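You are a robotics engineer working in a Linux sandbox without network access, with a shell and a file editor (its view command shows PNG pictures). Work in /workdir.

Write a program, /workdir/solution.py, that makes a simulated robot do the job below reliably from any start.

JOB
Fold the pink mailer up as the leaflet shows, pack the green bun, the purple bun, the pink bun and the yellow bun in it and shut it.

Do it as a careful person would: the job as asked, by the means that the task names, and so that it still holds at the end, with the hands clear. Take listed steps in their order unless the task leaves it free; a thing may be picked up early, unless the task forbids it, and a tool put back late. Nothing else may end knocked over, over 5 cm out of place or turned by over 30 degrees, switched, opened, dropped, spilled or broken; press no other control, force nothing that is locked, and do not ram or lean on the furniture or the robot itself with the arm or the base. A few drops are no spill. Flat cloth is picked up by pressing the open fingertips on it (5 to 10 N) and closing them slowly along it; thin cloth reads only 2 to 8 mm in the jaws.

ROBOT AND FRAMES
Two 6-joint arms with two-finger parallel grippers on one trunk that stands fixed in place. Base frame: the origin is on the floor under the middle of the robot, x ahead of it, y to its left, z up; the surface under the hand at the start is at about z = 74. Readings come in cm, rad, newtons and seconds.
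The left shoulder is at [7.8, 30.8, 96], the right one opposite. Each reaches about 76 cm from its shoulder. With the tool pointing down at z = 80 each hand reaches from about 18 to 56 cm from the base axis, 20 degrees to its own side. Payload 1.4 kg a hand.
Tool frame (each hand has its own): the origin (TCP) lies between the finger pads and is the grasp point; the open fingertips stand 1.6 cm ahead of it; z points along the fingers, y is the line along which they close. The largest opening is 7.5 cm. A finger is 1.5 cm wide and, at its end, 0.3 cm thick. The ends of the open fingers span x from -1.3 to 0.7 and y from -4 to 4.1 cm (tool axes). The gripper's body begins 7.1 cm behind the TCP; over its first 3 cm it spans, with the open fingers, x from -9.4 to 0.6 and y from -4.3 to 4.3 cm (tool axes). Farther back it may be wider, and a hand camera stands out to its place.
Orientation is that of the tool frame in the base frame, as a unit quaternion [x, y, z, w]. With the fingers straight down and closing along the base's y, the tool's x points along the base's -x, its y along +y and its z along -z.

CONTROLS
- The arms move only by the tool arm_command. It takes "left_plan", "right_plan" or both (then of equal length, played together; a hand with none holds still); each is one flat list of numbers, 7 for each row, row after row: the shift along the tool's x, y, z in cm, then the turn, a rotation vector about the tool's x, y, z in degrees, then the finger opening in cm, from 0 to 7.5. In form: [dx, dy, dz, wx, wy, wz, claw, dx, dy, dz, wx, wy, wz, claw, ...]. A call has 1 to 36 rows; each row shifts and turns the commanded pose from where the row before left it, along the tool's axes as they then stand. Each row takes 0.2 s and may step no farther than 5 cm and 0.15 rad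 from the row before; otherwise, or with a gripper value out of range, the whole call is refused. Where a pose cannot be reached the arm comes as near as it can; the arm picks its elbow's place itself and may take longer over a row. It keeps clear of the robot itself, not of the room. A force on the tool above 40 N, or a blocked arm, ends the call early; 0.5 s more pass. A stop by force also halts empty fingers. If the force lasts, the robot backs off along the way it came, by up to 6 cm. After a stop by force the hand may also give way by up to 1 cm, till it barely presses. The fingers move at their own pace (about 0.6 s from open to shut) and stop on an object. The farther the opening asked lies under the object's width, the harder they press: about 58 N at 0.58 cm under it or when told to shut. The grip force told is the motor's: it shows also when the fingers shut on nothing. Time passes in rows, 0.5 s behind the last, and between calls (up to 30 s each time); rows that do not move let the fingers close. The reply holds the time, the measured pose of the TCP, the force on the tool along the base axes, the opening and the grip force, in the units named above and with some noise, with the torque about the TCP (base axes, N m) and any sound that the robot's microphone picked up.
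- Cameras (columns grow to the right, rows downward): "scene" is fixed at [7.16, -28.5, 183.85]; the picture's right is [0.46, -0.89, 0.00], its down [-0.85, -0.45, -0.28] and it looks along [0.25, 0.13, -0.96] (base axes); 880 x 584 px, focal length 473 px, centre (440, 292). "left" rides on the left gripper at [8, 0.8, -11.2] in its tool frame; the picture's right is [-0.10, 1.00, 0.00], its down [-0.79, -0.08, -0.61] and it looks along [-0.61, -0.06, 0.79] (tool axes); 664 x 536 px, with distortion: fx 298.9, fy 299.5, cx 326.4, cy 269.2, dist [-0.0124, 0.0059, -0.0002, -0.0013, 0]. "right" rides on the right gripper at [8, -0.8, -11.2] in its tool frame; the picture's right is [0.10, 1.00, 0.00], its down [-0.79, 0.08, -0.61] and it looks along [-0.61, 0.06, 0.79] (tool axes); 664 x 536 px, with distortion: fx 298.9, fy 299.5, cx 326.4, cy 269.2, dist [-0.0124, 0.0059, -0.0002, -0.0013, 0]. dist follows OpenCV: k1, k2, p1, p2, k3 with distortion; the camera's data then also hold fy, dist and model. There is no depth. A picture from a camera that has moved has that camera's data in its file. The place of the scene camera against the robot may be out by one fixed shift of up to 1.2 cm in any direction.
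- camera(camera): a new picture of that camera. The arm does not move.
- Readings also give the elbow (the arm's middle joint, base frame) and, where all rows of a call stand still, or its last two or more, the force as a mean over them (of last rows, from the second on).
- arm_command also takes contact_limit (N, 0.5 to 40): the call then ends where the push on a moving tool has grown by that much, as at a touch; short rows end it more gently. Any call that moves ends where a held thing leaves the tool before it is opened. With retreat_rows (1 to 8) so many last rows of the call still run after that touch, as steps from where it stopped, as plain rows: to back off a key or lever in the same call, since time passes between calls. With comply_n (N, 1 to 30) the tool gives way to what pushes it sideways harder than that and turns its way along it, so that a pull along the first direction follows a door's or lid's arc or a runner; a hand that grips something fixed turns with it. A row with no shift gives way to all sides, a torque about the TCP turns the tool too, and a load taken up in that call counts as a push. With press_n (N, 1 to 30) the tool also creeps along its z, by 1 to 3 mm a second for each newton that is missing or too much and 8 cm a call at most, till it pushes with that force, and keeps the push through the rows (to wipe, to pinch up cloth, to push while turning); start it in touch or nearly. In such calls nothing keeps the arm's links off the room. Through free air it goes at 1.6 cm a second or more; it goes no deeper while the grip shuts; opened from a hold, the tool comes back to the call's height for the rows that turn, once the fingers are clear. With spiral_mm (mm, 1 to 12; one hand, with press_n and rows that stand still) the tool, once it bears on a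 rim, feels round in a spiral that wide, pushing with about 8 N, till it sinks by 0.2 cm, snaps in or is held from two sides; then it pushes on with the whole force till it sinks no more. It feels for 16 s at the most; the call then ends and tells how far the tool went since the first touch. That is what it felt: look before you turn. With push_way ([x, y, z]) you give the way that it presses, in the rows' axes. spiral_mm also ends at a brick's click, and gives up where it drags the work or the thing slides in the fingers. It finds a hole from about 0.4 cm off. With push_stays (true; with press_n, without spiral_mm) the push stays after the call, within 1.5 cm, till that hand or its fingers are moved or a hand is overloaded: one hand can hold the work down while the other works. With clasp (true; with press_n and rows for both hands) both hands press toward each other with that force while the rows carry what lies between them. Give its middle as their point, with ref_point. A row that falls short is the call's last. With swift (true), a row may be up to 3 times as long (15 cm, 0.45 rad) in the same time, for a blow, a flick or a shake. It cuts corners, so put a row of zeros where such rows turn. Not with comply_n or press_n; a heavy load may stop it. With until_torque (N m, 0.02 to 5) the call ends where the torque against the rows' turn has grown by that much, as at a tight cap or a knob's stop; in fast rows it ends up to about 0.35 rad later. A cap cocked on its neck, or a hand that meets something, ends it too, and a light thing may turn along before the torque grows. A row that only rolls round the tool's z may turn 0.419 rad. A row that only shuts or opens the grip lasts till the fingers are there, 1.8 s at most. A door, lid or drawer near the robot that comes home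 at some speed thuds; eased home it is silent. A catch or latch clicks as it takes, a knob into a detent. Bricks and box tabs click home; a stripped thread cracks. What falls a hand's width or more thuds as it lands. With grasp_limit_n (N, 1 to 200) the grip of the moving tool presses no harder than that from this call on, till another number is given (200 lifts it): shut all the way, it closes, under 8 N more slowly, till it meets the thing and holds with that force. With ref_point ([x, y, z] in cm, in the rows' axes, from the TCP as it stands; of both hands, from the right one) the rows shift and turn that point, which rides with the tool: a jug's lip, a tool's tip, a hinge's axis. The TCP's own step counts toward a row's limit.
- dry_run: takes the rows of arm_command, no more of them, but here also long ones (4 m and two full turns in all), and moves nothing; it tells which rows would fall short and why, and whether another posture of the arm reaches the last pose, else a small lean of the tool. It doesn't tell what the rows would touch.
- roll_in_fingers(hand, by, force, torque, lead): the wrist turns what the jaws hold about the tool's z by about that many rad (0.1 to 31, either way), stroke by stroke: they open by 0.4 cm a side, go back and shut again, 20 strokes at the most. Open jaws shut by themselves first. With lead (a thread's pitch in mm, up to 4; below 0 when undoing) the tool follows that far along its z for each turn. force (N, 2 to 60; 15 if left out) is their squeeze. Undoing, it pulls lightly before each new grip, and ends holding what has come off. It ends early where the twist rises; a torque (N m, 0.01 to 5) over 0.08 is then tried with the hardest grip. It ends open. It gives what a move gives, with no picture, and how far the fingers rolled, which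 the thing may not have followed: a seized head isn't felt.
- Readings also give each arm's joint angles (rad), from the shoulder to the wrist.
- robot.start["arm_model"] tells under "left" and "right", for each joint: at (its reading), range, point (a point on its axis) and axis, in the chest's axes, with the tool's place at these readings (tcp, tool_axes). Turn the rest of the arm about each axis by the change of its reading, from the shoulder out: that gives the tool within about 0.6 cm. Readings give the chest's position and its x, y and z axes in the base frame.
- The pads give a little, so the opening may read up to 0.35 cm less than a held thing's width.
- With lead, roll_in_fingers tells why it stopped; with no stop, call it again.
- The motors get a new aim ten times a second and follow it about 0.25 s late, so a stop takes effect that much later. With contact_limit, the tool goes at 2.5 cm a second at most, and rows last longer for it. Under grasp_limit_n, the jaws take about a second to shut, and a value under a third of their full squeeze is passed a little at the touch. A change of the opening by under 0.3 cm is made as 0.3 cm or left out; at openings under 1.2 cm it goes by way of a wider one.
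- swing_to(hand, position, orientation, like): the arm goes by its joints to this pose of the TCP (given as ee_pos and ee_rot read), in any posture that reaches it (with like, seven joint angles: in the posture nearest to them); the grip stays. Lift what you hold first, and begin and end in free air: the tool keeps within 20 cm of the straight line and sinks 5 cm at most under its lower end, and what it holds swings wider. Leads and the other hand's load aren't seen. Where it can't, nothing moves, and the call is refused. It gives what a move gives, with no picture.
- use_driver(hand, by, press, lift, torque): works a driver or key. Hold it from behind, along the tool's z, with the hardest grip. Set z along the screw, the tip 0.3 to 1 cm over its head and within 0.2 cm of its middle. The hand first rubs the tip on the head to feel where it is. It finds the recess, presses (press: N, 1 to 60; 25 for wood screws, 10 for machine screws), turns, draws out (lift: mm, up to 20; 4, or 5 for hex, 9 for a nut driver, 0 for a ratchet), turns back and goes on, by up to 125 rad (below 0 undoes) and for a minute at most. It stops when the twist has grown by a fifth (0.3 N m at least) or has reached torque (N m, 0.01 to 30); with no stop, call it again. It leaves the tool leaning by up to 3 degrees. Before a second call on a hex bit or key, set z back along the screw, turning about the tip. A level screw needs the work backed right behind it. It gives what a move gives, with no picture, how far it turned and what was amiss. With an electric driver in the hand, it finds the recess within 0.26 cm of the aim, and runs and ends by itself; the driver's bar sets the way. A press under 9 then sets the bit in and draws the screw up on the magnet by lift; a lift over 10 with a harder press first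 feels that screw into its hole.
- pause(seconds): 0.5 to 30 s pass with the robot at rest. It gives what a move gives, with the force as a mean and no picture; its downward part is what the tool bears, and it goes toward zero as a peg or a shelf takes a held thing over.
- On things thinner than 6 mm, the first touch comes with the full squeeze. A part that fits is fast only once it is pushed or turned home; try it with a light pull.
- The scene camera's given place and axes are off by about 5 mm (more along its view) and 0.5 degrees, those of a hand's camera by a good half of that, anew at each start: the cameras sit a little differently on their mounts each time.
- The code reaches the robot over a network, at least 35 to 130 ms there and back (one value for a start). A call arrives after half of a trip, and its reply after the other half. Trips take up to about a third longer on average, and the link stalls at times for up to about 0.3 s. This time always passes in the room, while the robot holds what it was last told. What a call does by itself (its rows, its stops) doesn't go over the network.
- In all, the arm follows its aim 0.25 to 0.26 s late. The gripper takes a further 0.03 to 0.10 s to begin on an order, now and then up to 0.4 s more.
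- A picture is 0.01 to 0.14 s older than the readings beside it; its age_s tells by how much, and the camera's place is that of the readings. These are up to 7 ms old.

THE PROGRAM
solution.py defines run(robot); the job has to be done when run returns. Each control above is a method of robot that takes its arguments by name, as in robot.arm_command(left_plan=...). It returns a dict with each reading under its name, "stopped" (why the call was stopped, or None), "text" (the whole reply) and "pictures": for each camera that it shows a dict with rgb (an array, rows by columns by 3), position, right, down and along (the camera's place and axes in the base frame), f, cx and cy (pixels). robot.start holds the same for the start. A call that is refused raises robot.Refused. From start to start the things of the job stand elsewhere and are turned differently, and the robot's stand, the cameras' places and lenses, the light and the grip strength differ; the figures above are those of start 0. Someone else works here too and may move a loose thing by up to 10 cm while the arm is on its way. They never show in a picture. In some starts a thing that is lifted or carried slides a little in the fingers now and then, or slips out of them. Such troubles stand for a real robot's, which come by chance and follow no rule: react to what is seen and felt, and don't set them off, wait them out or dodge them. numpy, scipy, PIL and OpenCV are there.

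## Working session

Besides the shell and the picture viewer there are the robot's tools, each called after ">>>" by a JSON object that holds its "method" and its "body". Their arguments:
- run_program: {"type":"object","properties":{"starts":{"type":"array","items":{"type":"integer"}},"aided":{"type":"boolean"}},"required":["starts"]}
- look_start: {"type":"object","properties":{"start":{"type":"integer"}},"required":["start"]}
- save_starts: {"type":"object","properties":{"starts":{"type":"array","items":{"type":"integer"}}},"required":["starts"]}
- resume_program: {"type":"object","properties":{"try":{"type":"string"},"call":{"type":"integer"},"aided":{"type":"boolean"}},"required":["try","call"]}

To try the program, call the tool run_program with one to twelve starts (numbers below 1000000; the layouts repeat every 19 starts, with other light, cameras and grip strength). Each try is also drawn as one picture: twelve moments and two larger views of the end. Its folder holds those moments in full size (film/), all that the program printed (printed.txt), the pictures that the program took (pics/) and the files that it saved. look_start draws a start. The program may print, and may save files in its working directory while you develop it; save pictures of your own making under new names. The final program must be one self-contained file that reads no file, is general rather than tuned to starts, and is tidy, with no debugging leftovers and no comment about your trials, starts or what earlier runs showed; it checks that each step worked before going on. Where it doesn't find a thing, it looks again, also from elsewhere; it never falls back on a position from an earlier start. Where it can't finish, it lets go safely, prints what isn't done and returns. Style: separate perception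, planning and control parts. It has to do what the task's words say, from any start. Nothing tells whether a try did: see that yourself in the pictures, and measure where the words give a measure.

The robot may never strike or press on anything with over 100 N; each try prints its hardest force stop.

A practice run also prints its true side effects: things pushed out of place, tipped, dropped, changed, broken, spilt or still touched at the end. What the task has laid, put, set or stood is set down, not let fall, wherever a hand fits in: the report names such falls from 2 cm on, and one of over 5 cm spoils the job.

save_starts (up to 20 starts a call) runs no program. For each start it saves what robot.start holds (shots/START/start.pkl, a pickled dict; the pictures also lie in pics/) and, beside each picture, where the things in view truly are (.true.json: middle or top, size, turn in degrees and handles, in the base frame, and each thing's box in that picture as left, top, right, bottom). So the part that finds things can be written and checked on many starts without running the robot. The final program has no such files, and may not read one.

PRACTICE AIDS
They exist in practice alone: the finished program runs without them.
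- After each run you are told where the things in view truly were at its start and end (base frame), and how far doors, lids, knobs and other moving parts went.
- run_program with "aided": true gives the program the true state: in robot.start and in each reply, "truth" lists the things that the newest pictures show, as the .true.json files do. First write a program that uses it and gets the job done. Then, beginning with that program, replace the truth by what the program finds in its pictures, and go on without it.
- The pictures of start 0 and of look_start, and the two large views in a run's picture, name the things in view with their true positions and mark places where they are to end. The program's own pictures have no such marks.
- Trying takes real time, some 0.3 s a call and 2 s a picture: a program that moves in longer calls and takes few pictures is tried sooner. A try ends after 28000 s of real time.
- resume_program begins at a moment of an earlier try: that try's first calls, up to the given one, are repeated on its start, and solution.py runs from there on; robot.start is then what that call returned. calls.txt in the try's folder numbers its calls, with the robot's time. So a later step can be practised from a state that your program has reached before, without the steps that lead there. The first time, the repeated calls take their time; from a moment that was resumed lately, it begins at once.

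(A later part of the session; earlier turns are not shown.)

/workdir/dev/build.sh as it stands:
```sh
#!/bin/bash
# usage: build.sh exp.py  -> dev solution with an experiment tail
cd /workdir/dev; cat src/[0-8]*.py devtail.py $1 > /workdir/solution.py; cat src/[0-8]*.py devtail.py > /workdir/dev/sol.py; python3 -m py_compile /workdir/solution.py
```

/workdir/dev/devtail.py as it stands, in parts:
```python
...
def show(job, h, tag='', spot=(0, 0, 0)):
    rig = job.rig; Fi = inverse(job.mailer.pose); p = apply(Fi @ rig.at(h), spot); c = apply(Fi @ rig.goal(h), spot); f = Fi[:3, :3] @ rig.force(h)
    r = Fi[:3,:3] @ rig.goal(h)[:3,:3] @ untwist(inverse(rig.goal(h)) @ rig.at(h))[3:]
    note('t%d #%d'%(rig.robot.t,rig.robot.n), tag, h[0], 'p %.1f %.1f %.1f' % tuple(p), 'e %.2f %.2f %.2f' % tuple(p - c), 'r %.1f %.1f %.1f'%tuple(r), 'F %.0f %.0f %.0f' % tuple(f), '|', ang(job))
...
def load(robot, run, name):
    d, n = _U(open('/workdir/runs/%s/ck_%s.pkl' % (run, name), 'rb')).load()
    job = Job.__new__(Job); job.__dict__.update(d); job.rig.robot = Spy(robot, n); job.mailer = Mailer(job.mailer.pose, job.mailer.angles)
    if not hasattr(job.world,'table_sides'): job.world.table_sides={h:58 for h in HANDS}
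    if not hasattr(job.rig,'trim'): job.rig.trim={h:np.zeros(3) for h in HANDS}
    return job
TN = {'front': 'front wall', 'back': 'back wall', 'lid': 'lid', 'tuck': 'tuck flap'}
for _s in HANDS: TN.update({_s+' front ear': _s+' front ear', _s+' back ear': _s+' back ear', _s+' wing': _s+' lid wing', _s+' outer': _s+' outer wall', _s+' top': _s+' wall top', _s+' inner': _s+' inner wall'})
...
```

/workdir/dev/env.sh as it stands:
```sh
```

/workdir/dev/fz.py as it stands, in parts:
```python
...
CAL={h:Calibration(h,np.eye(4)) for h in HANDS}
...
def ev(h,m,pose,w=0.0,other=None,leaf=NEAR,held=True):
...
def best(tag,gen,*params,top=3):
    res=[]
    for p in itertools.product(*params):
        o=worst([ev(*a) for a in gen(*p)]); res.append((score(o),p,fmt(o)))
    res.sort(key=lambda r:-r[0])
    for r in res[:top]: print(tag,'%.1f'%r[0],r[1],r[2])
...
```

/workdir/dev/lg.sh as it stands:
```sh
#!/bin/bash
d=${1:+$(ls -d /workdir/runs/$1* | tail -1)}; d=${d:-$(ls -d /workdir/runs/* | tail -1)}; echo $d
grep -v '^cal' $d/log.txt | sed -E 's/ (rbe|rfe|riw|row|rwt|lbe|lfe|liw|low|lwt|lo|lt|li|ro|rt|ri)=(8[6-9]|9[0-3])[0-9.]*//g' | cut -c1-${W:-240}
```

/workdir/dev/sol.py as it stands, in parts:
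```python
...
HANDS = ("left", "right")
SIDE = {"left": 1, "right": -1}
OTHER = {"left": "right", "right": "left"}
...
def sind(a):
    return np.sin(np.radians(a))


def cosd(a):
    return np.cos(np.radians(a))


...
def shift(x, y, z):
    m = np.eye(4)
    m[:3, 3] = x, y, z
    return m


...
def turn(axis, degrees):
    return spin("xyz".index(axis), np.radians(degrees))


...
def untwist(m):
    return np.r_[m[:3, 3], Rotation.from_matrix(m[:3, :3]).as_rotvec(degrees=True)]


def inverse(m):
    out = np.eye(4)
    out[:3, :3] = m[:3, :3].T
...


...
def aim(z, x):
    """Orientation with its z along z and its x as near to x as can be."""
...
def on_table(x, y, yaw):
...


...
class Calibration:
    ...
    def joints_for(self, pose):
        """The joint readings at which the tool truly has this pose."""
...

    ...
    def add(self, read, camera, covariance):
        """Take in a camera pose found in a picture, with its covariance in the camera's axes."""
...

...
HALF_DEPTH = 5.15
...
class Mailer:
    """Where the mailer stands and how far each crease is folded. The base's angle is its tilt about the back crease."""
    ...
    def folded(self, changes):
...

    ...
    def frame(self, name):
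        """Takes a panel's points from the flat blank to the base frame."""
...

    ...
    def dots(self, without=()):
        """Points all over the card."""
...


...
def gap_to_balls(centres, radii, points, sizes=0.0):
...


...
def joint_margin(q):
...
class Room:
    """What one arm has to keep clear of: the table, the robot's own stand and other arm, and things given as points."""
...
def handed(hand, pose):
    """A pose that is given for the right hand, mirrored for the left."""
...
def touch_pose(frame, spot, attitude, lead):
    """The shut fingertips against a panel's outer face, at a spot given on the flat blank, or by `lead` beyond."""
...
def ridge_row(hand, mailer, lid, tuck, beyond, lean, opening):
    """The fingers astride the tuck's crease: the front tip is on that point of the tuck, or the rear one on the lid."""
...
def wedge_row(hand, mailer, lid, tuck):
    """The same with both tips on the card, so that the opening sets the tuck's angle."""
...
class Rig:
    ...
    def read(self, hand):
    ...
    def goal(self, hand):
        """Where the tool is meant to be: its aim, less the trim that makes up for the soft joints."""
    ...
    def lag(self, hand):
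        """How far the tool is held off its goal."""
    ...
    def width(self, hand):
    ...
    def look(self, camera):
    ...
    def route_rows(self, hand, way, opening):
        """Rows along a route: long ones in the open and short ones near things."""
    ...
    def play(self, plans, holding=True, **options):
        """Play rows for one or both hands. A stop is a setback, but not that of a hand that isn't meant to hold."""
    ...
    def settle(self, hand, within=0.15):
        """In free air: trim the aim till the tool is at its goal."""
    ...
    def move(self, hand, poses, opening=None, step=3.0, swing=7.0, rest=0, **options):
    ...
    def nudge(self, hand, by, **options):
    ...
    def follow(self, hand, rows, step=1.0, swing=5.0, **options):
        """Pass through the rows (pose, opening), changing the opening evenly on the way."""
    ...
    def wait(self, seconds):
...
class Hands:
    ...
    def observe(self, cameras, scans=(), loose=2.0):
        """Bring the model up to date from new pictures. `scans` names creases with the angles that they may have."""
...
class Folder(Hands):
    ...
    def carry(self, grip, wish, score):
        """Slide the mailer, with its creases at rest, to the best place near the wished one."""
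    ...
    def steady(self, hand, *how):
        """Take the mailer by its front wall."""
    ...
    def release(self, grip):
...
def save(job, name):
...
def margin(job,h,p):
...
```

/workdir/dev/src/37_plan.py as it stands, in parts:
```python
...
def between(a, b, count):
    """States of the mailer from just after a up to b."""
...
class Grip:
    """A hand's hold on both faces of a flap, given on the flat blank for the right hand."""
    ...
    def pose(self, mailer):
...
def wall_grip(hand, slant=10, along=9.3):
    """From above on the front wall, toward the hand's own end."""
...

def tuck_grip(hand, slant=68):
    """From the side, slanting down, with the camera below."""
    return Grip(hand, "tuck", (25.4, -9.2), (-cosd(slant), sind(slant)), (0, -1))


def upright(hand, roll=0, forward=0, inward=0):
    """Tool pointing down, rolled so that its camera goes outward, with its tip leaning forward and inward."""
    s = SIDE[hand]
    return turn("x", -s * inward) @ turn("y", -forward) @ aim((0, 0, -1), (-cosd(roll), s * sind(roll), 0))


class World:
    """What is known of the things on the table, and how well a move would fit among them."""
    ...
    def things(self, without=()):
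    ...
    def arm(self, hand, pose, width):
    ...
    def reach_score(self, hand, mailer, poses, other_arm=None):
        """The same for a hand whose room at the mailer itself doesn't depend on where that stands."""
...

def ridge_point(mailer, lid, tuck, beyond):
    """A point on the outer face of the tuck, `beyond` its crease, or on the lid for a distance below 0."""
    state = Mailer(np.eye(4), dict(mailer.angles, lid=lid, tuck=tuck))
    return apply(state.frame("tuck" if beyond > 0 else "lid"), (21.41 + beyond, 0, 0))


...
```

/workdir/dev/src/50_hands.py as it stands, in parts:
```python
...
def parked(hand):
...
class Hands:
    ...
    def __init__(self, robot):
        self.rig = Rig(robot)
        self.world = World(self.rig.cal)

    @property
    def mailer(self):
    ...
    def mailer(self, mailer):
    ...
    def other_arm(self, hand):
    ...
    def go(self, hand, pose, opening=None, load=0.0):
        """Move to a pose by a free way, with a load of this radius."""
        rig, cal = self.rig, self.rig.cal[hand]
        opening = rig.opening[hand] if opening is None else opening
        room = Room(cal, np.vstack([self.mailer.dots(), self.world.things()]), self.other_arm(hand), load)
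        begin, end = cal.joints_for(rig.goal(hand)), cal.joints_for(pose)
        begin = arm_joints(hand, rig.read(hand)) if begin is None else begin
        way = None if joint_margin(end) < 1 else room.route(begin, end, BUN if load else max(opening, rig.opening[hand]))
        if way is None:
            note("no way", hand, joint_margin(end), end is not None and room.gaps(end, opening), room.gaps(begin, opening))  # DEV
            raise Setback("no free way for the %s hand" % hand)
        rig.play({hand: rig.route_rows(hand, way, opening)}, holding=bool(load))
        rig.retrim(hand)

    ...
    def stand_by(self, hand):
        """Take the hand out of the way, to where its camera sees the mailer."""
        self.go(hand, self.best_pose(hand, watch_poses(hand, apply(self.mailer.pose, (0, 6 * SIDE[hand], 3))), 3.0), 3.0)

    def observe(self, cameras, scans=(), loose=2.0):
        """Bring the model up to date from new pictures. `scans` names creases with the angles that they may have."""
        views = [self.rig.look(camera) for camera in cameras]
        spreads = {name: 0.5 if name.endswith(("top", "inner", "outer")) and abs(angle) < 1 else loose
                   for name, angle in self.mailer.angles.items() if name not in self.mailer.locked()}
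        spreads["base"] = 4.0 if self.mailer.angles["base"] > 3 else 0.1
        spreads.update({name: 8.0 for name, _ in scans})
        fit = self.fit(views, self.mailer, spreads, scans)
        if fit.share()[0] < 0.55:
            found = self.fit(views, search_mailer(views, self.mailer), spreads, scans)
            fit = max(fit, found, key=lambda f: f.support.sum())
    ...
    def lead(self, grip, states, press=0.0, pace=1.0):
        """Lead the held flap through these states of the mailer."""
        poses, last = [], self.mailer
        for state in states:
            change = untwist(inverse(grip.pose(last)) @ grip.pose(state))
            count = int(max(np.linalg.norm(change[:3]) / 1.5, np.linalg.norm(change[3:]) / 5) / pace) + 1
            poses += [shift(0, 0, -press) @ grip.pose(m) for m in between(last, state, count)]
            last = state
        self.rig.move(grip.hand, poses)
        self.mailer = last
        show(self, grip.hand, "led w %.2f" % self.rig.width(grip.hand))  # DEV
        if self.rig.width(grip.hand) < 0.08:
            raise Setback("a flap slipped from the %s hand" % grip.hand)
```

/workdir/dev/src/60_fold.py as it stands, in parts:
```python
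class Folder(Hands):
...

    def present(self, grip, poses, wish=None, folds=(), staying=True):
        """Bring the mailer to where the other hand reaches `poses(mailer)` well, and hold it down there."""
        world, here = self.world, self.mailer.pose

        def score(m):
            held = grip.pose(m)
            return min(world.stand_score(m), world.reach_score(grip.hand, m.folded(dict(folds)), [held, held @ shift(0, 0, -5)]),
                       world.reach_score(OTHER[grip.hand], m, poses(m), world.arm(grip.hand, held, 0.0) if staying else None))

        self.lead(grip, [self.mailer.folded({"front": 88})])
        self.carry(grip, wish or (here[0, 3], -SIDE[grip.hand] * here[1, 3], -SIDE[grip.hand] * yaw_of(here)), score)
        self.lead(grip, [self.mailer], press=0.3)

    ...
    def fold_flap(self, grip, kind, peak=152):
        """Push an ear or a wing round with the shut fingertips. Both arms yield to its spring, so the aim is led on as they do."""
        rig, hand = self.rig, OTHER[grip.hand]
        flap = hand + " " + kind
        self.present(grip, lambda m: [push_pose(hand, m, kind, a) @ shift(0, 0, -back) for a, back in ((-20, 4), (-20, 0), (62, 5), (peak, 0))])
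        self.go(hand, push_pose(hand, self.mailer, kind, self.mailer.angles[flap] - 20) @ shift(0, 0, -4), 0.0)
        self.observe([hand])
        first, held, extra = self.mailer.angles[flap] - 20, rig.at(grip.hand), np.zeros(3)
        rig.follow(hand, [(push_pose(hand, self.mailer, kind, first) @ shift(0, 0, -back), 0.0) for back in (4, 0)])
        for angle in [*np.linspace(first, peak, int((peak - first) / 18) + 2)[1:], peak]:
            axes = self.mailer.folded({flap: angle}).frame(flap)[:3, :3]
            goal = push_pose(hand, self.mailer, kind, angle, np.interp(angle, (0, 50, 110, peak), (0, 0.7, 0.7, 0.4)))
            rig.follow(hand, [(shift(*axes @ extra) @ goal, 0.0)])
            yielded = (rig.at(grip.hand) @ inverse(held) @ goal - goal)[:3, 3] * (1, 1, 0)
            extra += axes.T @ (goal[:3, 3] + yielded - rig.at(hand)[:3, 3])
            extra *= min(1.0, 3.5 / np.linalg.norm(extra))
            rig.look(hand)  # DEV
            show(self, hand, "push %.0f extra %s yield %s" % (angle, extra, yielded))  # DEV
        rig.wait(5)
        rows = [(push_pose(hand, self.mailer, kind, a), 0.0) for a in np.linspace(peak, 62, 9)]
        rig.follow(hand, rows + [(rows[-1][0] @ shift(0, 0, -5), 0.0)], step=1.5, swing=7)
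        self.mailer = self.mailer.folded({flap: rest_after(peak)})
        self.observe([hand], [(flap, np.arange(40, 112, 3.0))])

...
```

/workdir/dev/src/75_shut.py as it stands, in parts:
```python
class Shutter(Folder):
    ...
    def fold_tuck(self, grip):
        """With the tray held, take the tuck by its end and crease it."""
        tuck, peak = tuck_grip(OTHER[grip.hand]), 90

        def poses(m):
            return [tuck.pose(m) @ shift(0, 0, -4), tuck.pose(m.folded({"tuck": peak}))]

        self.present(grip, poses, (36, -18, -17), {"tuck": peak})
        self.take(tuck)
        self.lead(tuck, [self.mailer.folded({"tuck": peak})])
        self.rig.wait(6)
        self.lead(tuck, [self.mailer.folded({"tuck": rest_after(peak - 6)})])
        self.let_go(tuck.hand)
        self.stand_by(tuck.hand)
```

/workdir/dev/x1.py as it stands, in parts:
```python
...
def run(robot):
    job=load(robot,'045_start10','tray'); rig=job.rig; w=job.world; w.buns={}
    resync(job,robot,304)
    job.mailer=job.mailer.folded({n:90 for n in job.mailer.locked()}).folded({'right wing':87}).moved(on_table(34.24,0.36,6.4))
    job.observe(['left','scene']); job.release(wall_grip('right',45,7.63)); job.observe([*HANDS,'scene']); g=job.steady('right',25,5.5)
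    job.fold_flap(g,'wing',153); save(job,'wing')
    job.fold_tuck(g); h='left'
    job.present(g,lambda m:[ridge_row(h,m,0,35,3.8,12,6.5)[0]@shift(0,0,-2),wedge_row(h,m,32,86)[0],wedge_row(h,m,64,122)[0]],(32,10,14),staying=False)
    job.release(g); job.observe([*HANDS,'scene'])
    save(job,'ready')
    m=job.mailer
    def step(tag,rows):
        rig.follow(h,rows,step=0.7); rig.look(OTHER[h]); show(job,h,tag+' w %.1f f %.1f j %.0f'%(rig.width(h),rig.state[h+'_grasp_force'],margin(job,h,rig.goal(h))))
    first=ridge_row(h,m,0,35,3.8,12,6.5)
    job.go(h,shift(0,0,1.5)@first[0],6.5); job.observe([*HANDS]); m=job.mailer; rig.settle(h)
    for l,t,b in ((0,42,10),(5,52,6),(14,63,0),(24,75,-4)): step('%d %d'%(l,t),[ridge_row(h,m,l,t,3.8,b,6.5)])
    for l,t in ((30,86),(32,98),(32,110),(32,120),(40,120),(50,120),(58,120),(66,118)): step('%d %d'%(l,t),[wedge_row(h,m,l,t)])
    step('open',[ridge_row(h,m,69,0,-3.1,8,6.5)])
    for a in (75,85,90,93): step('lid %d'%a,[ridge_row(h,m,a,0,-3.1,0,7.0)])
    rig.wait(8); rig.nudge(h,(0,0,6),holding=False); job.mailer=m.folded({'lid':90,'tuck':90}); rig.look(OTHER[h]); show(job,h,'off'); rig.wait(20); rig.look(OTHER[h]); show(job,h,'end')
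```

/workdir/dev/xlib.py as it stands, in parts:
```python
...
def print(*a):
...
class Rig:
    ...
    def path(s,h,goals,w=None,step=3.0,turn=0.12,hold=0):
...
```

```bash
cd /workdir/dev; . ./env.sh; python3 - <<'E'
p='src/37_plan.py'; s=open(p).read()
a=s.index('def tuck_grip('); b=s.index('def upright(')
s=s[:a]+'''def tuck_grip(hand, slant=65):
    """From the side, slanting down, with the camera above."""
    return Grip(hand, "tuck", (25.6, -9.4), (-cosd(slant), sind(slant)), (0, 1))


'''+s[b:]
open(p,'w').write(s)
p='src/50_hands.py'; s=open(p).read()
s=s.replace('''        self.world = World(self.rig.cal)
''','''        self.world = World(self.rig.cal)
        self.idle = set()
''')
s=s.replace('''        rig.play({hand: rig.route_rows(hand, way, opening)}, holding=bool(load))
''','''        self.idle.discard(hand)
        rig.play({hand: rig.route_rows(hand, way, opening)}, holding=bool(load))
''')
s=s.replace('''(0, 6 * SIDE[hand], 3))), 3.0), 3.0)
''','''(0, 6 * SIDE[hand], 3))), 3.0), 3.0)
        self.idle.add(hand)

    def make_room(self, hand, poses, states=()):
        """Park the other hand if it stands by where this one, or the mailer, is about to pass."""
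        other = OTHER[hand]
        if other in self.idle:
            balls = self.other_arm(hand)
            arms = [arm for arm in (self.world.arm(hand, pose, 7.5) for pose in poses) if arm is not None]
            if min([gap_to_balls(*balls, *arm) - 1.5 for arm in arms] + [gap_to_balls(*balls, m.dots()[::3]) for m in states] + [9]) < 2.0:
                self.go(other, parked(other))
''')
s=s.replace('''        poses, last = [], self.mailer
        for state in states:
            change = untwist(inverse(grip.pose(last)) @ grip.pose(state))
            count = int(max(np.linalg.norm(change[:3]) / 1.5, np.linalg.norm(change[3:]) / 5) / pace) + 1
            poses += [shift(0, 0, -press) @ grip.pose(m) for m in between(last, state, count)]
            last = state
        self.rig.move(grip.hand, poses)
        self.mailer = last
''','''        path = [self.mailer]
        for state in states:
            change = untwist(inverse(grip.pose(path[-1])) @ grip.pose(state))
            path += between(path[-1], state, int(max(np.linalg.norm(change[:3]) / 1.5, np.linalg.norm(change[3:]) / 5) / pace) + 1)
        poses = [shift(0, 0, -press) @ grip.pose(m) for m in path[1:]]
        self.make_room(grip.hand, poses[::-2], path[::-2])
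        self.rig.move(grip.hand, poses)
        self.mailer = path[-1]
''')
s=s.replace('''        room = Room(cal, np.vstack([self.mailer.dots(), self.world.things()]), self.other_arm(hand), load)
''','''        self.make_room(hand, [pose])
        room = Room(cal, np.vstack([self.mailer.dots(), self.world.things()]), self.other_arm(hand), load)
''')
s=s.replace('''                self.go(other, parked(other))
''','''                self.idle.discard(other)
                self.go(other, parked(other))
''')
open(p,'w').write(s)
p='src/60_fold.py'; s=open(p).read()
s=s.replace('''world.reach_score(grip.hand, m.folded(dict(folds)), [held, held @ shift(0, 0, -5)]),''','''*(world.reach_score(grip.hand, m.folded(f), [held, held @ shift(0, 0, -5)]) for f in folds),''').replace("wish=None, folds=(), staying","wish=None, folds=({},), staying")
s=s.replace('''            rig.look(hand)  # DEV
            show(self, hand, "push''','''            show(self, hand, "push''')
open(p,'w').write(s)
p='src/75_shut.py'; s=open(p).read()
s=s.replace('''(36, -18, -17), {"tuck": peak})''','''(34, -9, -21), [{"tuck": 12}, {"tuck": 40}])''').replace("OTHER[grip.hand]), 90","OTHER[grip.hand]), 86")
open(p,'w').write(s)
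p='devtail.py'; s=open(p).read()
s=s.replace("    return job\nTN","    if not hasattr(job,'idle'): job.idle=set()\n    return job\nTN")
open(p,'w').write(s)
p='x1.py'; s=open(p).read()
a=s.index("    job=load("); b=s.index("    job.fold_tuck(g)")
s=s[:a]+"    job=load(robot,'061_start10','wing'); rig=job.rig; g=wall_grip('right',25,5.5)\n"+s[b:]
open(p,'w').write(s)
E
./build.sh x1.py; cat x1.py | head -12
```

```text
@guarded
def run(robot):
    job=load(robot,'061_start10','wing'); rig=job.rig; g=wall_grip('right',25,5.5)
    job.fold_tuck(g); h='left'
    job.present(g,lambda m:[ridge_row(h,m,0,35,3.8,12,6.5)[0]@shift(0,0,-2),wedge_row(h,m,32,86)[0],wedge_row(h,m,64,122)[0]],(32,10,14),staying=False)
    job.release(g); job.observe([*HANDS,'scene'])
    save(job,'ready')
    m=job.mailer
    def step(tag,rows):
        rig.follow(h,rows,step=0.7); rig.look(OTHER[h]); show(job,h,tag+' w %.1f f %.1f j %.0f'%(rig.width(h),rig.state[h+'_grasp_force'],margin(job,h,rig.goal(h))))
    first=ridge_row(h,m,0,35,3.8,12,6.5)
    job.go(h,shift(0,0,1.5)@first[0],6.5); job.observe([*HANDS]); m=job.mailer; rig.settle(h)
```

>>> {"method": "resume_program", "body": {"try": "061_start10", "call": 347, "aided": true}}

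```text
start 10: the program ran to its end; ended at 673 s after 65 calls; force stops 0; side effects: none; picture: runs/062_start10/film.png
truly, at the start (base frame, cm): pink mailer middle [41.0, 1.7, 74.1], turned -106.0 degrees; green bun middle [75.7, 27.8, 76.0], turned 62.0 degrees; pink mailer inside top [41.4, 1.6, 74.3], turned -106.0 degrees; purple bun middle [49.6, 37.4, 76.0], turned -148.0 degrees; pink bun middle [64.3, -37.5, 76.0], turned -14.0 degrees; yellow bun middle [57.8, -24.8, 76.0], turned -115.0 degrees; pink mailer right front ear middle [29.1, -10.2, 74.1], turned to -0.0 degrees (shut 90.0, open 0.0); pink mailer right outer wall middle [36.6, -13.7, 74.1], turned to -0.0 degrees (shut 90.0, open 0.0); pink mailer right wall top middle [35.6, -17.0, 74.1], turned to -0.0 degrees (shut 90.0, open 0.0); pink mailer right inner wall middle [34.7, -20.3, 74.1], turned to -0.0 degrees (shut 90.0, open 0.0); pink mailer front wall middle [33.1, 4.0, 74.1], turned to 0.0 degrees (shut 90.0, open 0.0); pink mailer left front ear middle [37.3, 18.1, 74.1], turned to -0.0 degrees (shut 90.0, open 0.0); pink mailer right back ear middle [44.8, -14.7, 74.1], turned to 0.0 degrees (shut 90.0, open 0.0); pink mailer left outer wall middle [45.5, 17.1, 74.1], turned to -0.0 degrees (shut 90.0, open 0.0); pink mailer back wall middle [49.0, -0.6, 74.1], turned to -0.0 degrees (shut 90.0, open 0.0); pink mailer left wall top middle [46.4, 20.4, 74.1], turned to -0.0 degrees (shut 90.0, open 0.0)
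truly, at the end (base frame, cm): pink mailer middle [36.7, 22.0, 74.1], turned -84.0 degrees; green bun middle [75.7, 27.8, 76.0], turned 62.0 degrees; purple bun middle [49.6, 37.4, 76.0], turned -148.0 degrees; pink bun middle [64.3, -37.5, 76.0], turned -14.0 degrees; yellow bun middle [57.8, -24.8, 76.0], turned -115.0 degrees; pink mailer tuck flap middle [30.8, 21.4, 85.9], turned to 41.3 degrees (shut 90.0, open 0.0); pink mailer lid middle [37.7, 22.1, 83.3], turned to 53.4 degrees (shut 90.0, open 0.0); pink mailer front wall middle [31.6, 21.4, 77.3], turned to 90.1 degrees (shut 90.0, open 0.0); pink mailer left lid wing middle [35.1, 33.6, 81.5], turned to 89.2 degrees (shut 90.0, open 0.0); pink mailer right lid wing middle [37.6, 10.2, 81.5], turned to 88.3 degrees (shut 90.0, open 0.0); pink mailer left wall top middle [35.4, 34.4, 80.4], turned to 91.2 degrees (shut 90.0, open 0.0); pink mailer right wall top middle [38.0, 9.5, 80.5], turned to 90.1 degrees (shut 90.0, open 0.0); pink mailer back wall middle [41.8, 22.5, 77.3], turned to 91.1 degrees (shut 90.0, open 0.0); pink mailer right front ear middle [35.2, 9.2, 77.2], turned to 89.5 degrees (shut 90.0, open 0.0); pink mailer left inner wall middle [35.4, 34.1, 77.4], turned to 88.1 degrees (shut 90.0, open 0.0); pink mailer right inner wall middle [38.0, 9.9, 77.4], turned to 89.2 degrees (shut 90.0, open 0.0)
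truly, parts that move: pink mailer right front ear turns from 90 (shut) to 0 (open) degrees: -0 at the start, -0 to 89.5 on the way, 89.5 at the end; pink mailer right outer wall turns from 90 (shut) to 0 (open) degrees: -0 at the start, -0 to 89.6 on the way, 89.6 at the end; pink mailer right wall top turns from 90 (shut) to 0 (open) degrees: -0 at the start, -0 to 90.4 on the way, 90.1 at the end; pink mailer right inner wall turns from 90 (shut) to 0 (open) degrees: -0 at the start, -0 to 89.2 on the way, 89.2 at the end; pink mailer front wall turns from 90 (shut) to 0 (open) degrees: 0 at the start, 0 to 90.8 on the way, 90.1 at the end; pink mailer left front ear turns from 90 (shut) to 0 (open) degrees: -0 at the start, -0 to -0 on the way, -0 at the end; pink mailer right back ear turns from 90 (shut) to 0 (open) degrees: 0 at the start, 0 to 89.5 on the way, 89.4 at the end; pink mailer left outer wall turns from 90 (shut) to 0 (open) degrees: -0 at the start, -0 to 89.6 on the way, 89.6 at the end
```

```bash
W=200 /workdir/dev/lg.sh
```

```text
/workdir/runs/062_start10
t569 #348 led w 0.24 r p -5.4 -5.4 5.1 e -0.05 0.14 0.00 r 0.0 -0.6 0.2 F 1 2 3 | (35.3 0.1 7 tilt1) bw=89.2 fw=88.7 llw=89.3 l=-1.5 rlw=85.8
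stand [ 34  -9 -21] [ 35.  -5. -12.] 1.24
t571 #349 led w 0.24 r p -5.7 -5.5 5.2 e -0.43 -0.02 -0.01 r -0.4 0.3 0.7 F 0 1 -0 | (35.8 -5.1 -11) bw=89.2 fw=88.7 llw=89.3 l=-1.4 rlw=85.8
t572 #350 led w 0.24 r p -5.7 -5.5 5.0 e -0.43 0.01 0.27 r -0.2 0.2 0.8 F -1 -1 7 | (35.8 -5.1 -11) bw=89.2 fw=88.7 llw=89.3 l=-1.4 rlw=85.8
t578 #352 see l 34.28 -5.11 -11.5 moved [-0.69 -0.26  0.49] share 0.44/142 f=88 b=88 lw=88 rw=83 | (35.8 -5.1 -11) bw=89.3 fw=88.8 llw=89.3 rlw=85.8
t582 #355 pinch 0.20 l p 5.9 9.3 20.5 e 0.07 -0.11 -0.06 r -0.3 0.1 0.2 F -0 0 0 | (35.8 -5.0 -11) bw=89.3 fw=88.8 llw=89.3 rlw=85.8
t586 #356 led w 0.20 l p 1.1 9.0 16.9 e -0.33 -0.37 0.09 r -1.1 1.7 -1.1 F -2 4 2 | (36.1 -5.3 -12) fw=88.4 llw=89.3 l=4.2 tf=79.3
t595 #358 led w 0.20 l p 2.5 9.0 19.3 e -0.18 -0.38 -0.03 r -0.7 -0.9 -0.6 F 0 4 -0 | (36.1 -5.3 -12 tilt1) bw=89.3 fw=88.9 llw=89.3 l=1.6 tf=44.7
best pose left 0 1.50
t603 #361 led w 0.24 r p -5.4 -5.4 5.1 e -0.08 0.11 0.05 r -0.1 -0.0 -0.1 F 1 1 -0 | (35.7 -5.5 -12 tilt1) bw=89.4 fw=89.0 l=1.5 rlw=85.8 tf=44.6
stand [32 10 14] [32. 22.  5.] 1.45
t609 #363 led w 0.24 r p -5.7 -5.4 5.2 e -0.39 0.08 0.04 r 0.2 -0.1 0.0 F -0 -2 1 | (33.2 21.5 5 tilt1) bw=89.4 fw=89.0 llw=89.3 l=1.5 rlw=85.8
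t610 #364 led w 0.24 r p -5.6 -5.4 5.1 e -0.31 0.10 0.36 r 0.0 -0.1 0.0 F -2 -4 7 | (33.2 21.6 5 tilt1) bw=89.4 fw=89.0 llw=89.3 l=1.5 rlw=85.8
t611 #365 led w 0.24 r p -5.6 -5.4 5.2 e -0.29 0.09 0.09 r 0.2 -0.1 -0.1 F -1 -3 3 | (33.2 21.6 5 tilt1) bw=89.4 fw=89.0 llw=89.2 l=1.5 rlw=85.8
best pose right 0 1.50
t615 #370 see lrs 31.73 21.85 4.8 moved [-0.28 -0.12 -0.24] share 0.67/628 f=90 b=89 t=45 lw=89 rw=86 | (33.2 21.6 5) llw=89.2 l=1.1 rlw=85.8 tf=44.6
== checkpoint ready call 370 t 615.60 (33.2 21.6 5) llw=89.2 l=1.1 rlw=85.8 tf=44.6
t619 #373 see lr 31.73 21.87 4.7 moved [ 0.    0.01 -0.08] share 0.65/318 f=90 b=88 t=45 lw=89 rw=86 | (33.2 21.6 5) bw=89.4 fw=89.1 l=1.1 rlw=85.8 tf=44.6
t621 #375 0 42 w 6.5 f 0.0 j 22 l p 6.4 0.4 21.6 e -0.03 0.13 0.08 r 0.1 0.3 0.7 F 1 0 0 | (33.2 21.6 5) bw=89.4 fw=89.1 l=1.1 rlw=85.8 tf=44.6
t622 #377 5 52 w 6.5 f 0.0 j 20 l p 5.3 0.4 20.8 e 0.30 0.06 0.20 r -0.3 -0.8 0.5 F 1 -1 2 | (33.2 21.6 5) bw=90.4 fw=89.3 l=3.6 rlw=85.8 tf=46.5
t624 #379 14 63 w 6.5 f 0.0 j 18 l p 3.4 0.3 19.1 e 0.36 -0.01 0.21 r -0.1 -0.5 0.2 F -0 0 4 | (33.2 21.6 5) bw=91.2 fw=89.4 l=10.3 rlw=85.8 tf=60.3
t625 #381 24 75 w 6.5 f 0.1 j 19 l p 1.3 0.4 16.9 e -0.01 0.06 0.23 r -0.0 0.4 0.5 F 0 -1 5 | (33.2 21.6 5) bw=91.2 fw=89.4 llw=89.2 l=22.7 rlw=85.8 tf=69.3
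t627 #383 30 86 w 4.8 f 0.4 j 13 l p -0.4 0.4 15.2 e -0.53 0.09 0.42 r 0.6 1.3 0.9 F -0 -0 5 | (33.3 21.6 5) bw=91.2 fw=89.4 llw=89.2 l=31.3 rlw=86.4 tf=72.1
t628 #385 32 98 w 4.3 f 3.5 j 24 l p -1.3 0.4 14.5 e -1.07 0.14 0.25 r 0.1 3.2 1.0 F -2 -1 4 | (33.4 21.7 5) bw=91.2 fw=89.4 l=37.9 rlw=87.7 tf=73.4
t629 #387 32 110 w 3.9 f 0.8 j 33 l p -0.9 0.5 14.1 e -0.81 0.20 0.12 r 0.3 2.5 0.7 F -1 -2 5 | (34.8 21.9 4) bw=91.2 fw=89.4 l=44.6 rlw=88.0 tf=69.4
t631 #389 32 120 w 3.4 f 0.2 j 40 l p -0.5 0.4 13.8 e -0.41 0.12 0.03 r 0.1 1.8 0.5 F -0 -1 3 | (36.1 21.9 5) bw=91.2 fw=89.4 l=49.4 rlw=88.2 tf=63.9
t632 #391 40 120 w 3.4 f 0.2 j 44 l p -1.3 0.4 12.9 e -0.26 0.14 -0.02 r 0.1 1.3 0.3 F -0 -1 3 | (36.2 21.9 5) bw=91.2 fw=89.4 l=55.7 rlw=88.3 tf=63.4
t633 #393 50 120 w 3.4 f 0.0 j 32 l p -2.1 0.3 11.7 e -0.06 0.02 0.01 r 0.5 0.9 0.2 F 0 -1 3 | (36.4 21.9 5) bw=91.2 fw=89.4 l=63.5 rlw=88.5 tf=59.2
t634 #395 58 120 w 3.4 f 0.1 j 23 l p -2.7 0.3 10.9 e 0.07 -0.02 0.22 r 0.5 0.2 0.4 F -1 1 2 | (36.5 22.0 6) fw=89.4 l=68.8 rlw=88.6 tf=56.9
t636 #397 66 118 w 3.4 f 0.1 j 16 l p -3.1 0.3 9.9 e 0.20 -0.04 0.35 r 0.4 -0.0 0.3 F -1 1 3 | (36.6 22.0 6) bw=91.2 fw=89.4 l=74.1 rlw=88.7 tf=55.7
t638 #399 open w 6.5 f 0.4 j 41 l p -3.9 0.2 10.6 e 0.68 -0.06 0.24 r 0.0 -1.8 0.7 F -0 -0 2 | (36.5 22.0 6 tilt11) bw=91.2 fw=89.4 l=69.5 rlw=88.6 tf=45.4
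t639 #401 lid 75 w 6.8 f 0.3 j 41 l p -4.3 0.3 10.3 e 0.56 -0.05 0.18 r 0.5 -1.3 0.7 F 0 1 3 | (36.5 22.0 6 tilt14) bw=91.2 fw=89.4 l=75.7 rlw=88.7 tf=45.4
t640 #403 lid 85 w 6.8 f 0.7 j 44 l p -4.4 0.2 9.3 e 0.71 -0.15 0.28 r 0.4 -1.3 0.5 F 1 1 4 | (36.5 22.0 6 tilt14) bw=91.2 fw=89.4 l=84.1 rlw=88.9 tf=45.3
t641 #405 lid 90 w 6.8 f 1.3 j 45 l p -4.1 0.2 8.8 e 1.06 -0.07 0.46 r 0.6 -2.5 0.4 F 1 1 7 | (36.5 22.0 6 tilt11) bw=91.2 fw=89.7 l=85.8 rlw=88.9 tf=42.1
t642 #407 lid 93 w 6.9 f 1.8 j 44 l p -3.6 0.3 8.6 e 1.65 -0.01 0.53 r 1.0 -4.0 0.5 F 3 0 8 | (36.6 22.0 6 tilt6) bw=91.2 fw=89.8 l=86.0 rlw=88.9 tf=41.3
t652 #410 off l p -5.2 0.2 14.2 e 0.05 -0.13 0.18 r -0.1 0.1 0.2 F 0 1 -2 | (36.7 22.0 6) bw=91.1 fw=90.1 l=53.4 rlw=88.3 tf=41.3
t673 #412 end l p -5.1 0.1 14.3 e 0.07 -0.20 0.23 r -0.2 0.0 0.2 F 0 0 -0 | (36.7 22.0 6) bw=91.1 fw=90.1 l=53.4 rlw=88.3 tf=41.3
```

```bash
cd /workdir/dev; . ./env.sh; cat > /tmp/f9.py <<'E'
from fz import *
import fz
TRAY={'front':89,'back':89,'right wing':88,'left wing':88,'tuck':45}
for s in HANDS: TRAY.update({s+' front ear':90,s+' back ear':90,s+' outer':90,s+' top':90,s+' inner':90})
def stop(m,Y,heading,slope,roll,h='right'):
    att=handed(h,turn('z',heading)@aim((cosd(slope),0,-sind(slope)),(0,0,-1))@turn('z',roll))
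    return touch_pose(m.frame('back'),(5.15+3.5,SIDE[h]*Y),m.pose@att,0.0)
def ev2(h,m,pose,w,other):
    o=ev(h,m,pose@shift(0,0,0),w,other,held=True); return o
def gen(x,y,yaw,Y,hd,sl,roll):
    m=Mailer(on_table(x,y,yaw),TRAY); p=stop(m,Y,hd,sl,roll); o=[('right',m,p,0.0)]
    for r in (ridge_row('left',m,0,35,3.8,12,6.5),wedge_row('left',m,32,110),wedge_row('left',m,64,122)):
        o.append(('right',m,p,0.0,r))
    return o
def sc(o): return min(v+(1.2 if k=='hand' else 0) for k,v in o.items() if k!='jn')
fz.score=sc
for box in ((32,14,5),(32,20,5),(32,8,14),(33,14,20)):
  m=Mailer(on_table(*box),TRAY)
  print(box,['%.0f'%joint_margin(CAL['left'].joints_for(r[0])) for r in (ridge_row('left',m,0,35,3.8,12,6.5),ridge_row('left',m,24,75,3.8,-4,6.5),wedge_row('left',m,30,86),wedge_row('left',m,64,122))])
  for Y in (3,6):
    best('stop',gen,*[(b,) for b in box],(Y,),(100,110,120,130),(25,35,45,55),(0,45,90,108,135,180,-45,-90,-135),top=3)
E
time python3 /tmp/f9.py
```

```text
(32, 14, 5) ['26', '23', '19', '29']
stop 2.0 (32, 14, 5, 3, 110, 25, 90) hand 0.8 j5 2.4
stop 1.9 (32, 14, 5, 3, 110, 35, 90) hand 0.7 j3 2.4 other arm 2.5
stop 1.7 (32, 14, 5, 3, 110, 35, 108) table 2.6 hand 0.5 j3 2.5
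stop 2.0 (32, 14, 5, 6, 110, 25, 90) hand 0.8 j5 2.3
stop 2.0 (32, 14, 5, 6, 110, 35, 108) table 2.6 hand 0.8
stop 1.9 (32, 14, 5, 6, 110, 45, 108) hand 0.7 j3 2.9
(32, 20, 5) ['28', '25', '20', '16']
stop 1.6 (32, 20, 5, 3, 100, 35, 90) hand 0.4
stop 1.6 (32, 20, 5, 3, 100, 25, 90) hand 0.4
stop 1.3 (32, 20, 5, 3, 110, 25, 45) table 1.5 hand 0.1 j3 2.1
stop 1.9 (32, 20, 5, 6, 110, 25, 90) hand 0.8 j3 1.9
stop 1.7 (32, 20, 5, 6, 100, 25, 90) hand 0.5
stop 1.6 (32, 20, 5, 6, 100, 35, 90) hand 0.4
(32, 8, 14) ['20', '20', '18', '46']
stop 1.4 (32, 8, 14, 3, 100, 25, 90) hand 0.4 arm 2.8 j5 2.3 other arm 1.4
stop 1.1 (32, 8, 14, 3, 100, 25, 108) table 1.1 hand 0.5 arm 2.0 j5 2.3 other arm 2.0
stop 0.4 (32, 8, 14, 3, 110, 35, 108) table 2.6 hand 0.5 arm 1.4 j3 0.6 other arm 0.4
stop 1.6 (32, 8, 14, 6, 100, 35, 90) hand 0.4 other arm 2.0
stop 1.5 (32, 8, 14, 6, 100, 35, 108) table 2.6 hand 0.3 arm 2.8 other arm 2.6
stop 1.5 (32, 8, 14, 6, 100, 25, 90) hand 0.5 arm 1.5 j5 2.3
(33, 14, 20) ['23', '23', '20', '43']
stop 0.3 (33, 14, 20, 3, 100, 25, 45) table 1.5 hand -0.6 j3 0.3 other arm 1.8
stop -0.3 (33, 14, 20, 3, 100, 25, -45) table 1.5 hand -1.1 arm 2.9 j6 -0.3 other arm 0.0
stop -0.4 (33, 14, 20, 3, 100, 25, 0) table -0.0 hand -1.2 j5 2.4 other arm -0.4
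stop 0.3 (33, 14, 20, 6, 100, 35, 45) table 2.8 hand -0.4 j3 0.3 other arm 1.5
stop 0.2 (33, 14, 20, 6, 100, 25, 45) table 1.5 hand -0.4 arm 2.5 j3 0.2
stop -0.0 (33, 14, 20, 6, 100, 25, 0) table -0.0 hand -1.1 j5 2.3 other arm 0.3
real	0m4.705s
user	0m4.770s
sys	0m0.076s
```

```bash
cd /workdir/dev; . ./env.sh; python3 - <<'E'
p='src/37_plan.py'; s=open(p).read()
s=s.replace('''def ridge_point(''','''def backstop_pose(hand, mailer, lead=0.0):
    """The shut fingertips against the middle of the back wall, from the hand's own side."""
    attitude = handed(hand, turn("z", 110) @ aim((cosd(33), 0, -sind(33)), (0, 0, -1)) @ turn("z", 95))
    return touch_pose(mailer.frame("back"), (HALF_DEPTH + 3.5, 3.5 * SIDE[hand]), mailer.pose @ attitude, lead)


def ridge_point(''')
open(p,'w').write(s)
E
cat > x1.py <<'E'
@guarded
def run(robot):
    job=load(robot,'062_start10','ready'); rig=job.rig; h='left'; o='right'
    g=job.steady('right',25,5.5); job.carry(g,(32,-14,-5)*np.array((1,-1,-1)),lambda m:0.0); job.release(g); job.observe([*HANDS,'scene'])
    job.go(o,backstop_pose(o,job.mailer,-2.0),0.0); job.observe([o]); rig.move(o,backstop_pose(o,job.mailer,-0.4),step=1); rig.settle(o); rig.move(o,backstop_pose(o,job.mailer,0.1)); show(job,o,'stop')
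    m=job.mailer
    def step(tag,rows):
        rig.follow(h,rows,step=0.7); rig.look(h); show(job,h,tag+' w %.1f f %.1f j %.0f lag %s'%(rig.width(h),rig.state[h+'_grasp_force'],margin(job,h,rig.goal(h)),rig.lag(o)))
    first=ridge_row(h,m,0,35,3.8,12,6.5)
    job.go(h,shift(0,0,1.5)@first[0],6.5); job.observe([*HANDS]); m=job.mailer; rig.settle(h)
    save(job,'ready')
    for l,t,b in ((0,42,10),(5,52,6),(14,63,0),(24,75,-4)): step('%d %d'%(l,t),[ridge_row(h,m,l,t,3.8,b,6.5)])
    for l,t in ((30,86),(32,98),(32,110),(32,120),(40,120),(50,120),(58,120),(66,118)): step('%d %d'%(l,t),[wedge_row(h,m,l,t)])
    step('open',[ridge_row(h,m,69,0,-3.1,8,6.5)])
    for a in (75,85,90,93): step('lid %d'%a,[ridge_row(h,m,a,0,-3.1,0,7.0)])
    rig.wait(8); rig.nudge(h,(0,0,6),holding=False); job.mailer=m.folded({'lid':90,'tuck':90}); rig.look(h); show(job,h,'off'); rig.wait(20); rig.look(h); show(job,h,'end')
E
./build.sh x1.py
```

```text
(no output)
```

>>> {"method": "resume_program", "body": {"try": "062_start10", "call": 370, "aided": true}}

```text
start 10: the program ran to its end; ended at 701 s after 63 calls; force stops 0; side effects: bun mailer flap is still touched; picture: runs/063_start10/film.png
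truly, at the start (base frame, cm): pink mailer middle [41.0, 1.7, 74.1], turned -106.0 degrees; green bun middle [75.7, 27.8, 76.0], turned 62.0 degrees; pink mailer inside top [41.4, 1.6, 74.3], turned -106.0 degrees; purple bun middle [49.6, 37.4, 76.0], turned -148.0 degrees; pink bun middle [64.3, -37.5, 76.0], turned -14.0 degrees; yellow bun middle [57.8, -24.8, 76.0], turned -115.0 degrees; pink mailer right front ear middle [29.1, -10.2, 74.1], turned to -0.0 degrees (shut 90.0, open 0.0); pink mailer right outer wall middle [36.6, -13.7, 74.1], turned to -0.0 degrees (shut 90.0, open 0.0); pink mailer right wall top middle [35.6, -17.0, 74.1], turned to -0.0 degrees (shut 90.0, open 0.0); pink mailer right inner wall middle [34.7, -20.3, 74.1], turned to -0.0 degrees (shut 90.0, open 0.0); pink mailer front wall middle [33.1, 4.0, 74.1], turned to 0.0 degrees (shut 90.0, open 0.0); pink mailer left front ear middle [37.3, 18.1, 74.1], turned to -0.0 degrees (shut 90.0, open 0.0); pink mailer right back ear middle [44.8, -14.7, 74.1], turned to 0.0 degrees (shut 90.0, open 0.0); pink mailer left outer wall middle [45.5, 17.1, 74.1], turned to -0.0 degrees (shut 90.0, open 0.0); pink mailer back wall middle [49.0, -0.6, 74.1], turned to -0.0 degrees (shut 90.0, open 0.0); pink mailer left wall top middle [46.4, 20.4, 74.1], turned to -0.0 degrees (shut 90.0, open 0.0)
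truly, at the end (base frame, cm): pink mailer middle [34.4, 12.9, 74.1], turned -97.0 degrees; green bun middle [75.7, 27.8, 76.0], turned 62.0 degrees; purple bun middle [49.6, 37.4, 76.0], turned -148.0 degrees; pink bun middle [64.3, -37.5, 76.0], turned -14.0 degrees; yellow bun middle [57.8, -24.8, 76.0], turned -115.0 degrees; pink mailer tuck flap middle [28.4, 13.6, 85.7], turned to 40.3 degrees (shut 90.0, open 0.0); pink mailer back wall middle [39.5, 12.3, 77.3], turned to 91.0 degrees (shut 90.0, open 0.0); pink mailer lid middle [35.3, 12.8, 83.3], turned to 54.8 degrees (shut 90.0, open 0.0); pink mailer front wall middle [29.3, 13.5, 77.3], turned to 90.6 degrees (shut 90.0, open 0.0); pink mailer right back ear middle [35.8, 0.2, 77.1], turned to 89.5 degrees (shut 90.0, open 0.0); pink mailer right inner wall middle [33.0, 0.9, 77.4], turned to 89.2 degrees (shut 90.0, open 0.0); pink mailer right lid wing middle [32.7, 1.3, 81.3], turned to 88.3 degrees (shut 90.0, open 0.0); pink mailer right wall top middle [33.0, 0.5, 80.5], turned to 90.2 degrees (shut 90.0, open 0.0); pink mailer right outer wall middle [32.9, 0.2, 77.3], turned to 89.6 degrees (shut 90.0, open 0.0); pink mailer left lid wing middle [35.4, 24.6, 81.3], turned to 89.1 degrees (shut 90.0, open 0.0); pink mailer left wall top middle [35.8, 25.4, 80.4], turned to 91.3 degrees (shut 90.0, open 0.0)
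truly, parts that move: pink mailer right front ear turns from 90 (shut) to 0 (open) degrees: -0 at the start, -0 to 89.5 on the way, 89.5 at the end; pink mailer right outer wall turns from 90 (shut) to 0 (open) degrees: -0 at the start, -0 to 89.6 on the way, 89.6 at the end; pink mailer right wall top turns from 90 (shut) to 0 (open) degrees: -0 at the start, -0 to 90.3 on the way, 90.2 at the end; pink mailer right inner wall turns from 90 (shut) to 0 (open) degrees: -0 at the start, -0 to 89.2 on the way, 89.2 at the end; pink mailer front wall turns from 90 (shut) to 0 (open) degrees: 0 at the start, 0 to 90.9 on the way, 90.6 at the end; pink mailer left front ear turns from 90 (shut) to 0 (open) degrees: -0 at the start, -0 to 89.4 on the way, 89.4 at the end; pink mailer right back ear turns from 90 (shut) to 0 (open) degrees: 0 at the start, 0 to 89.5 on the way, 89.5 at the end; pink mailer left outer wall turns from 90 (shut) to 0 (open) degrees: -0 at the start, -0 to 89.6 on the way, 89.6 at the end
```

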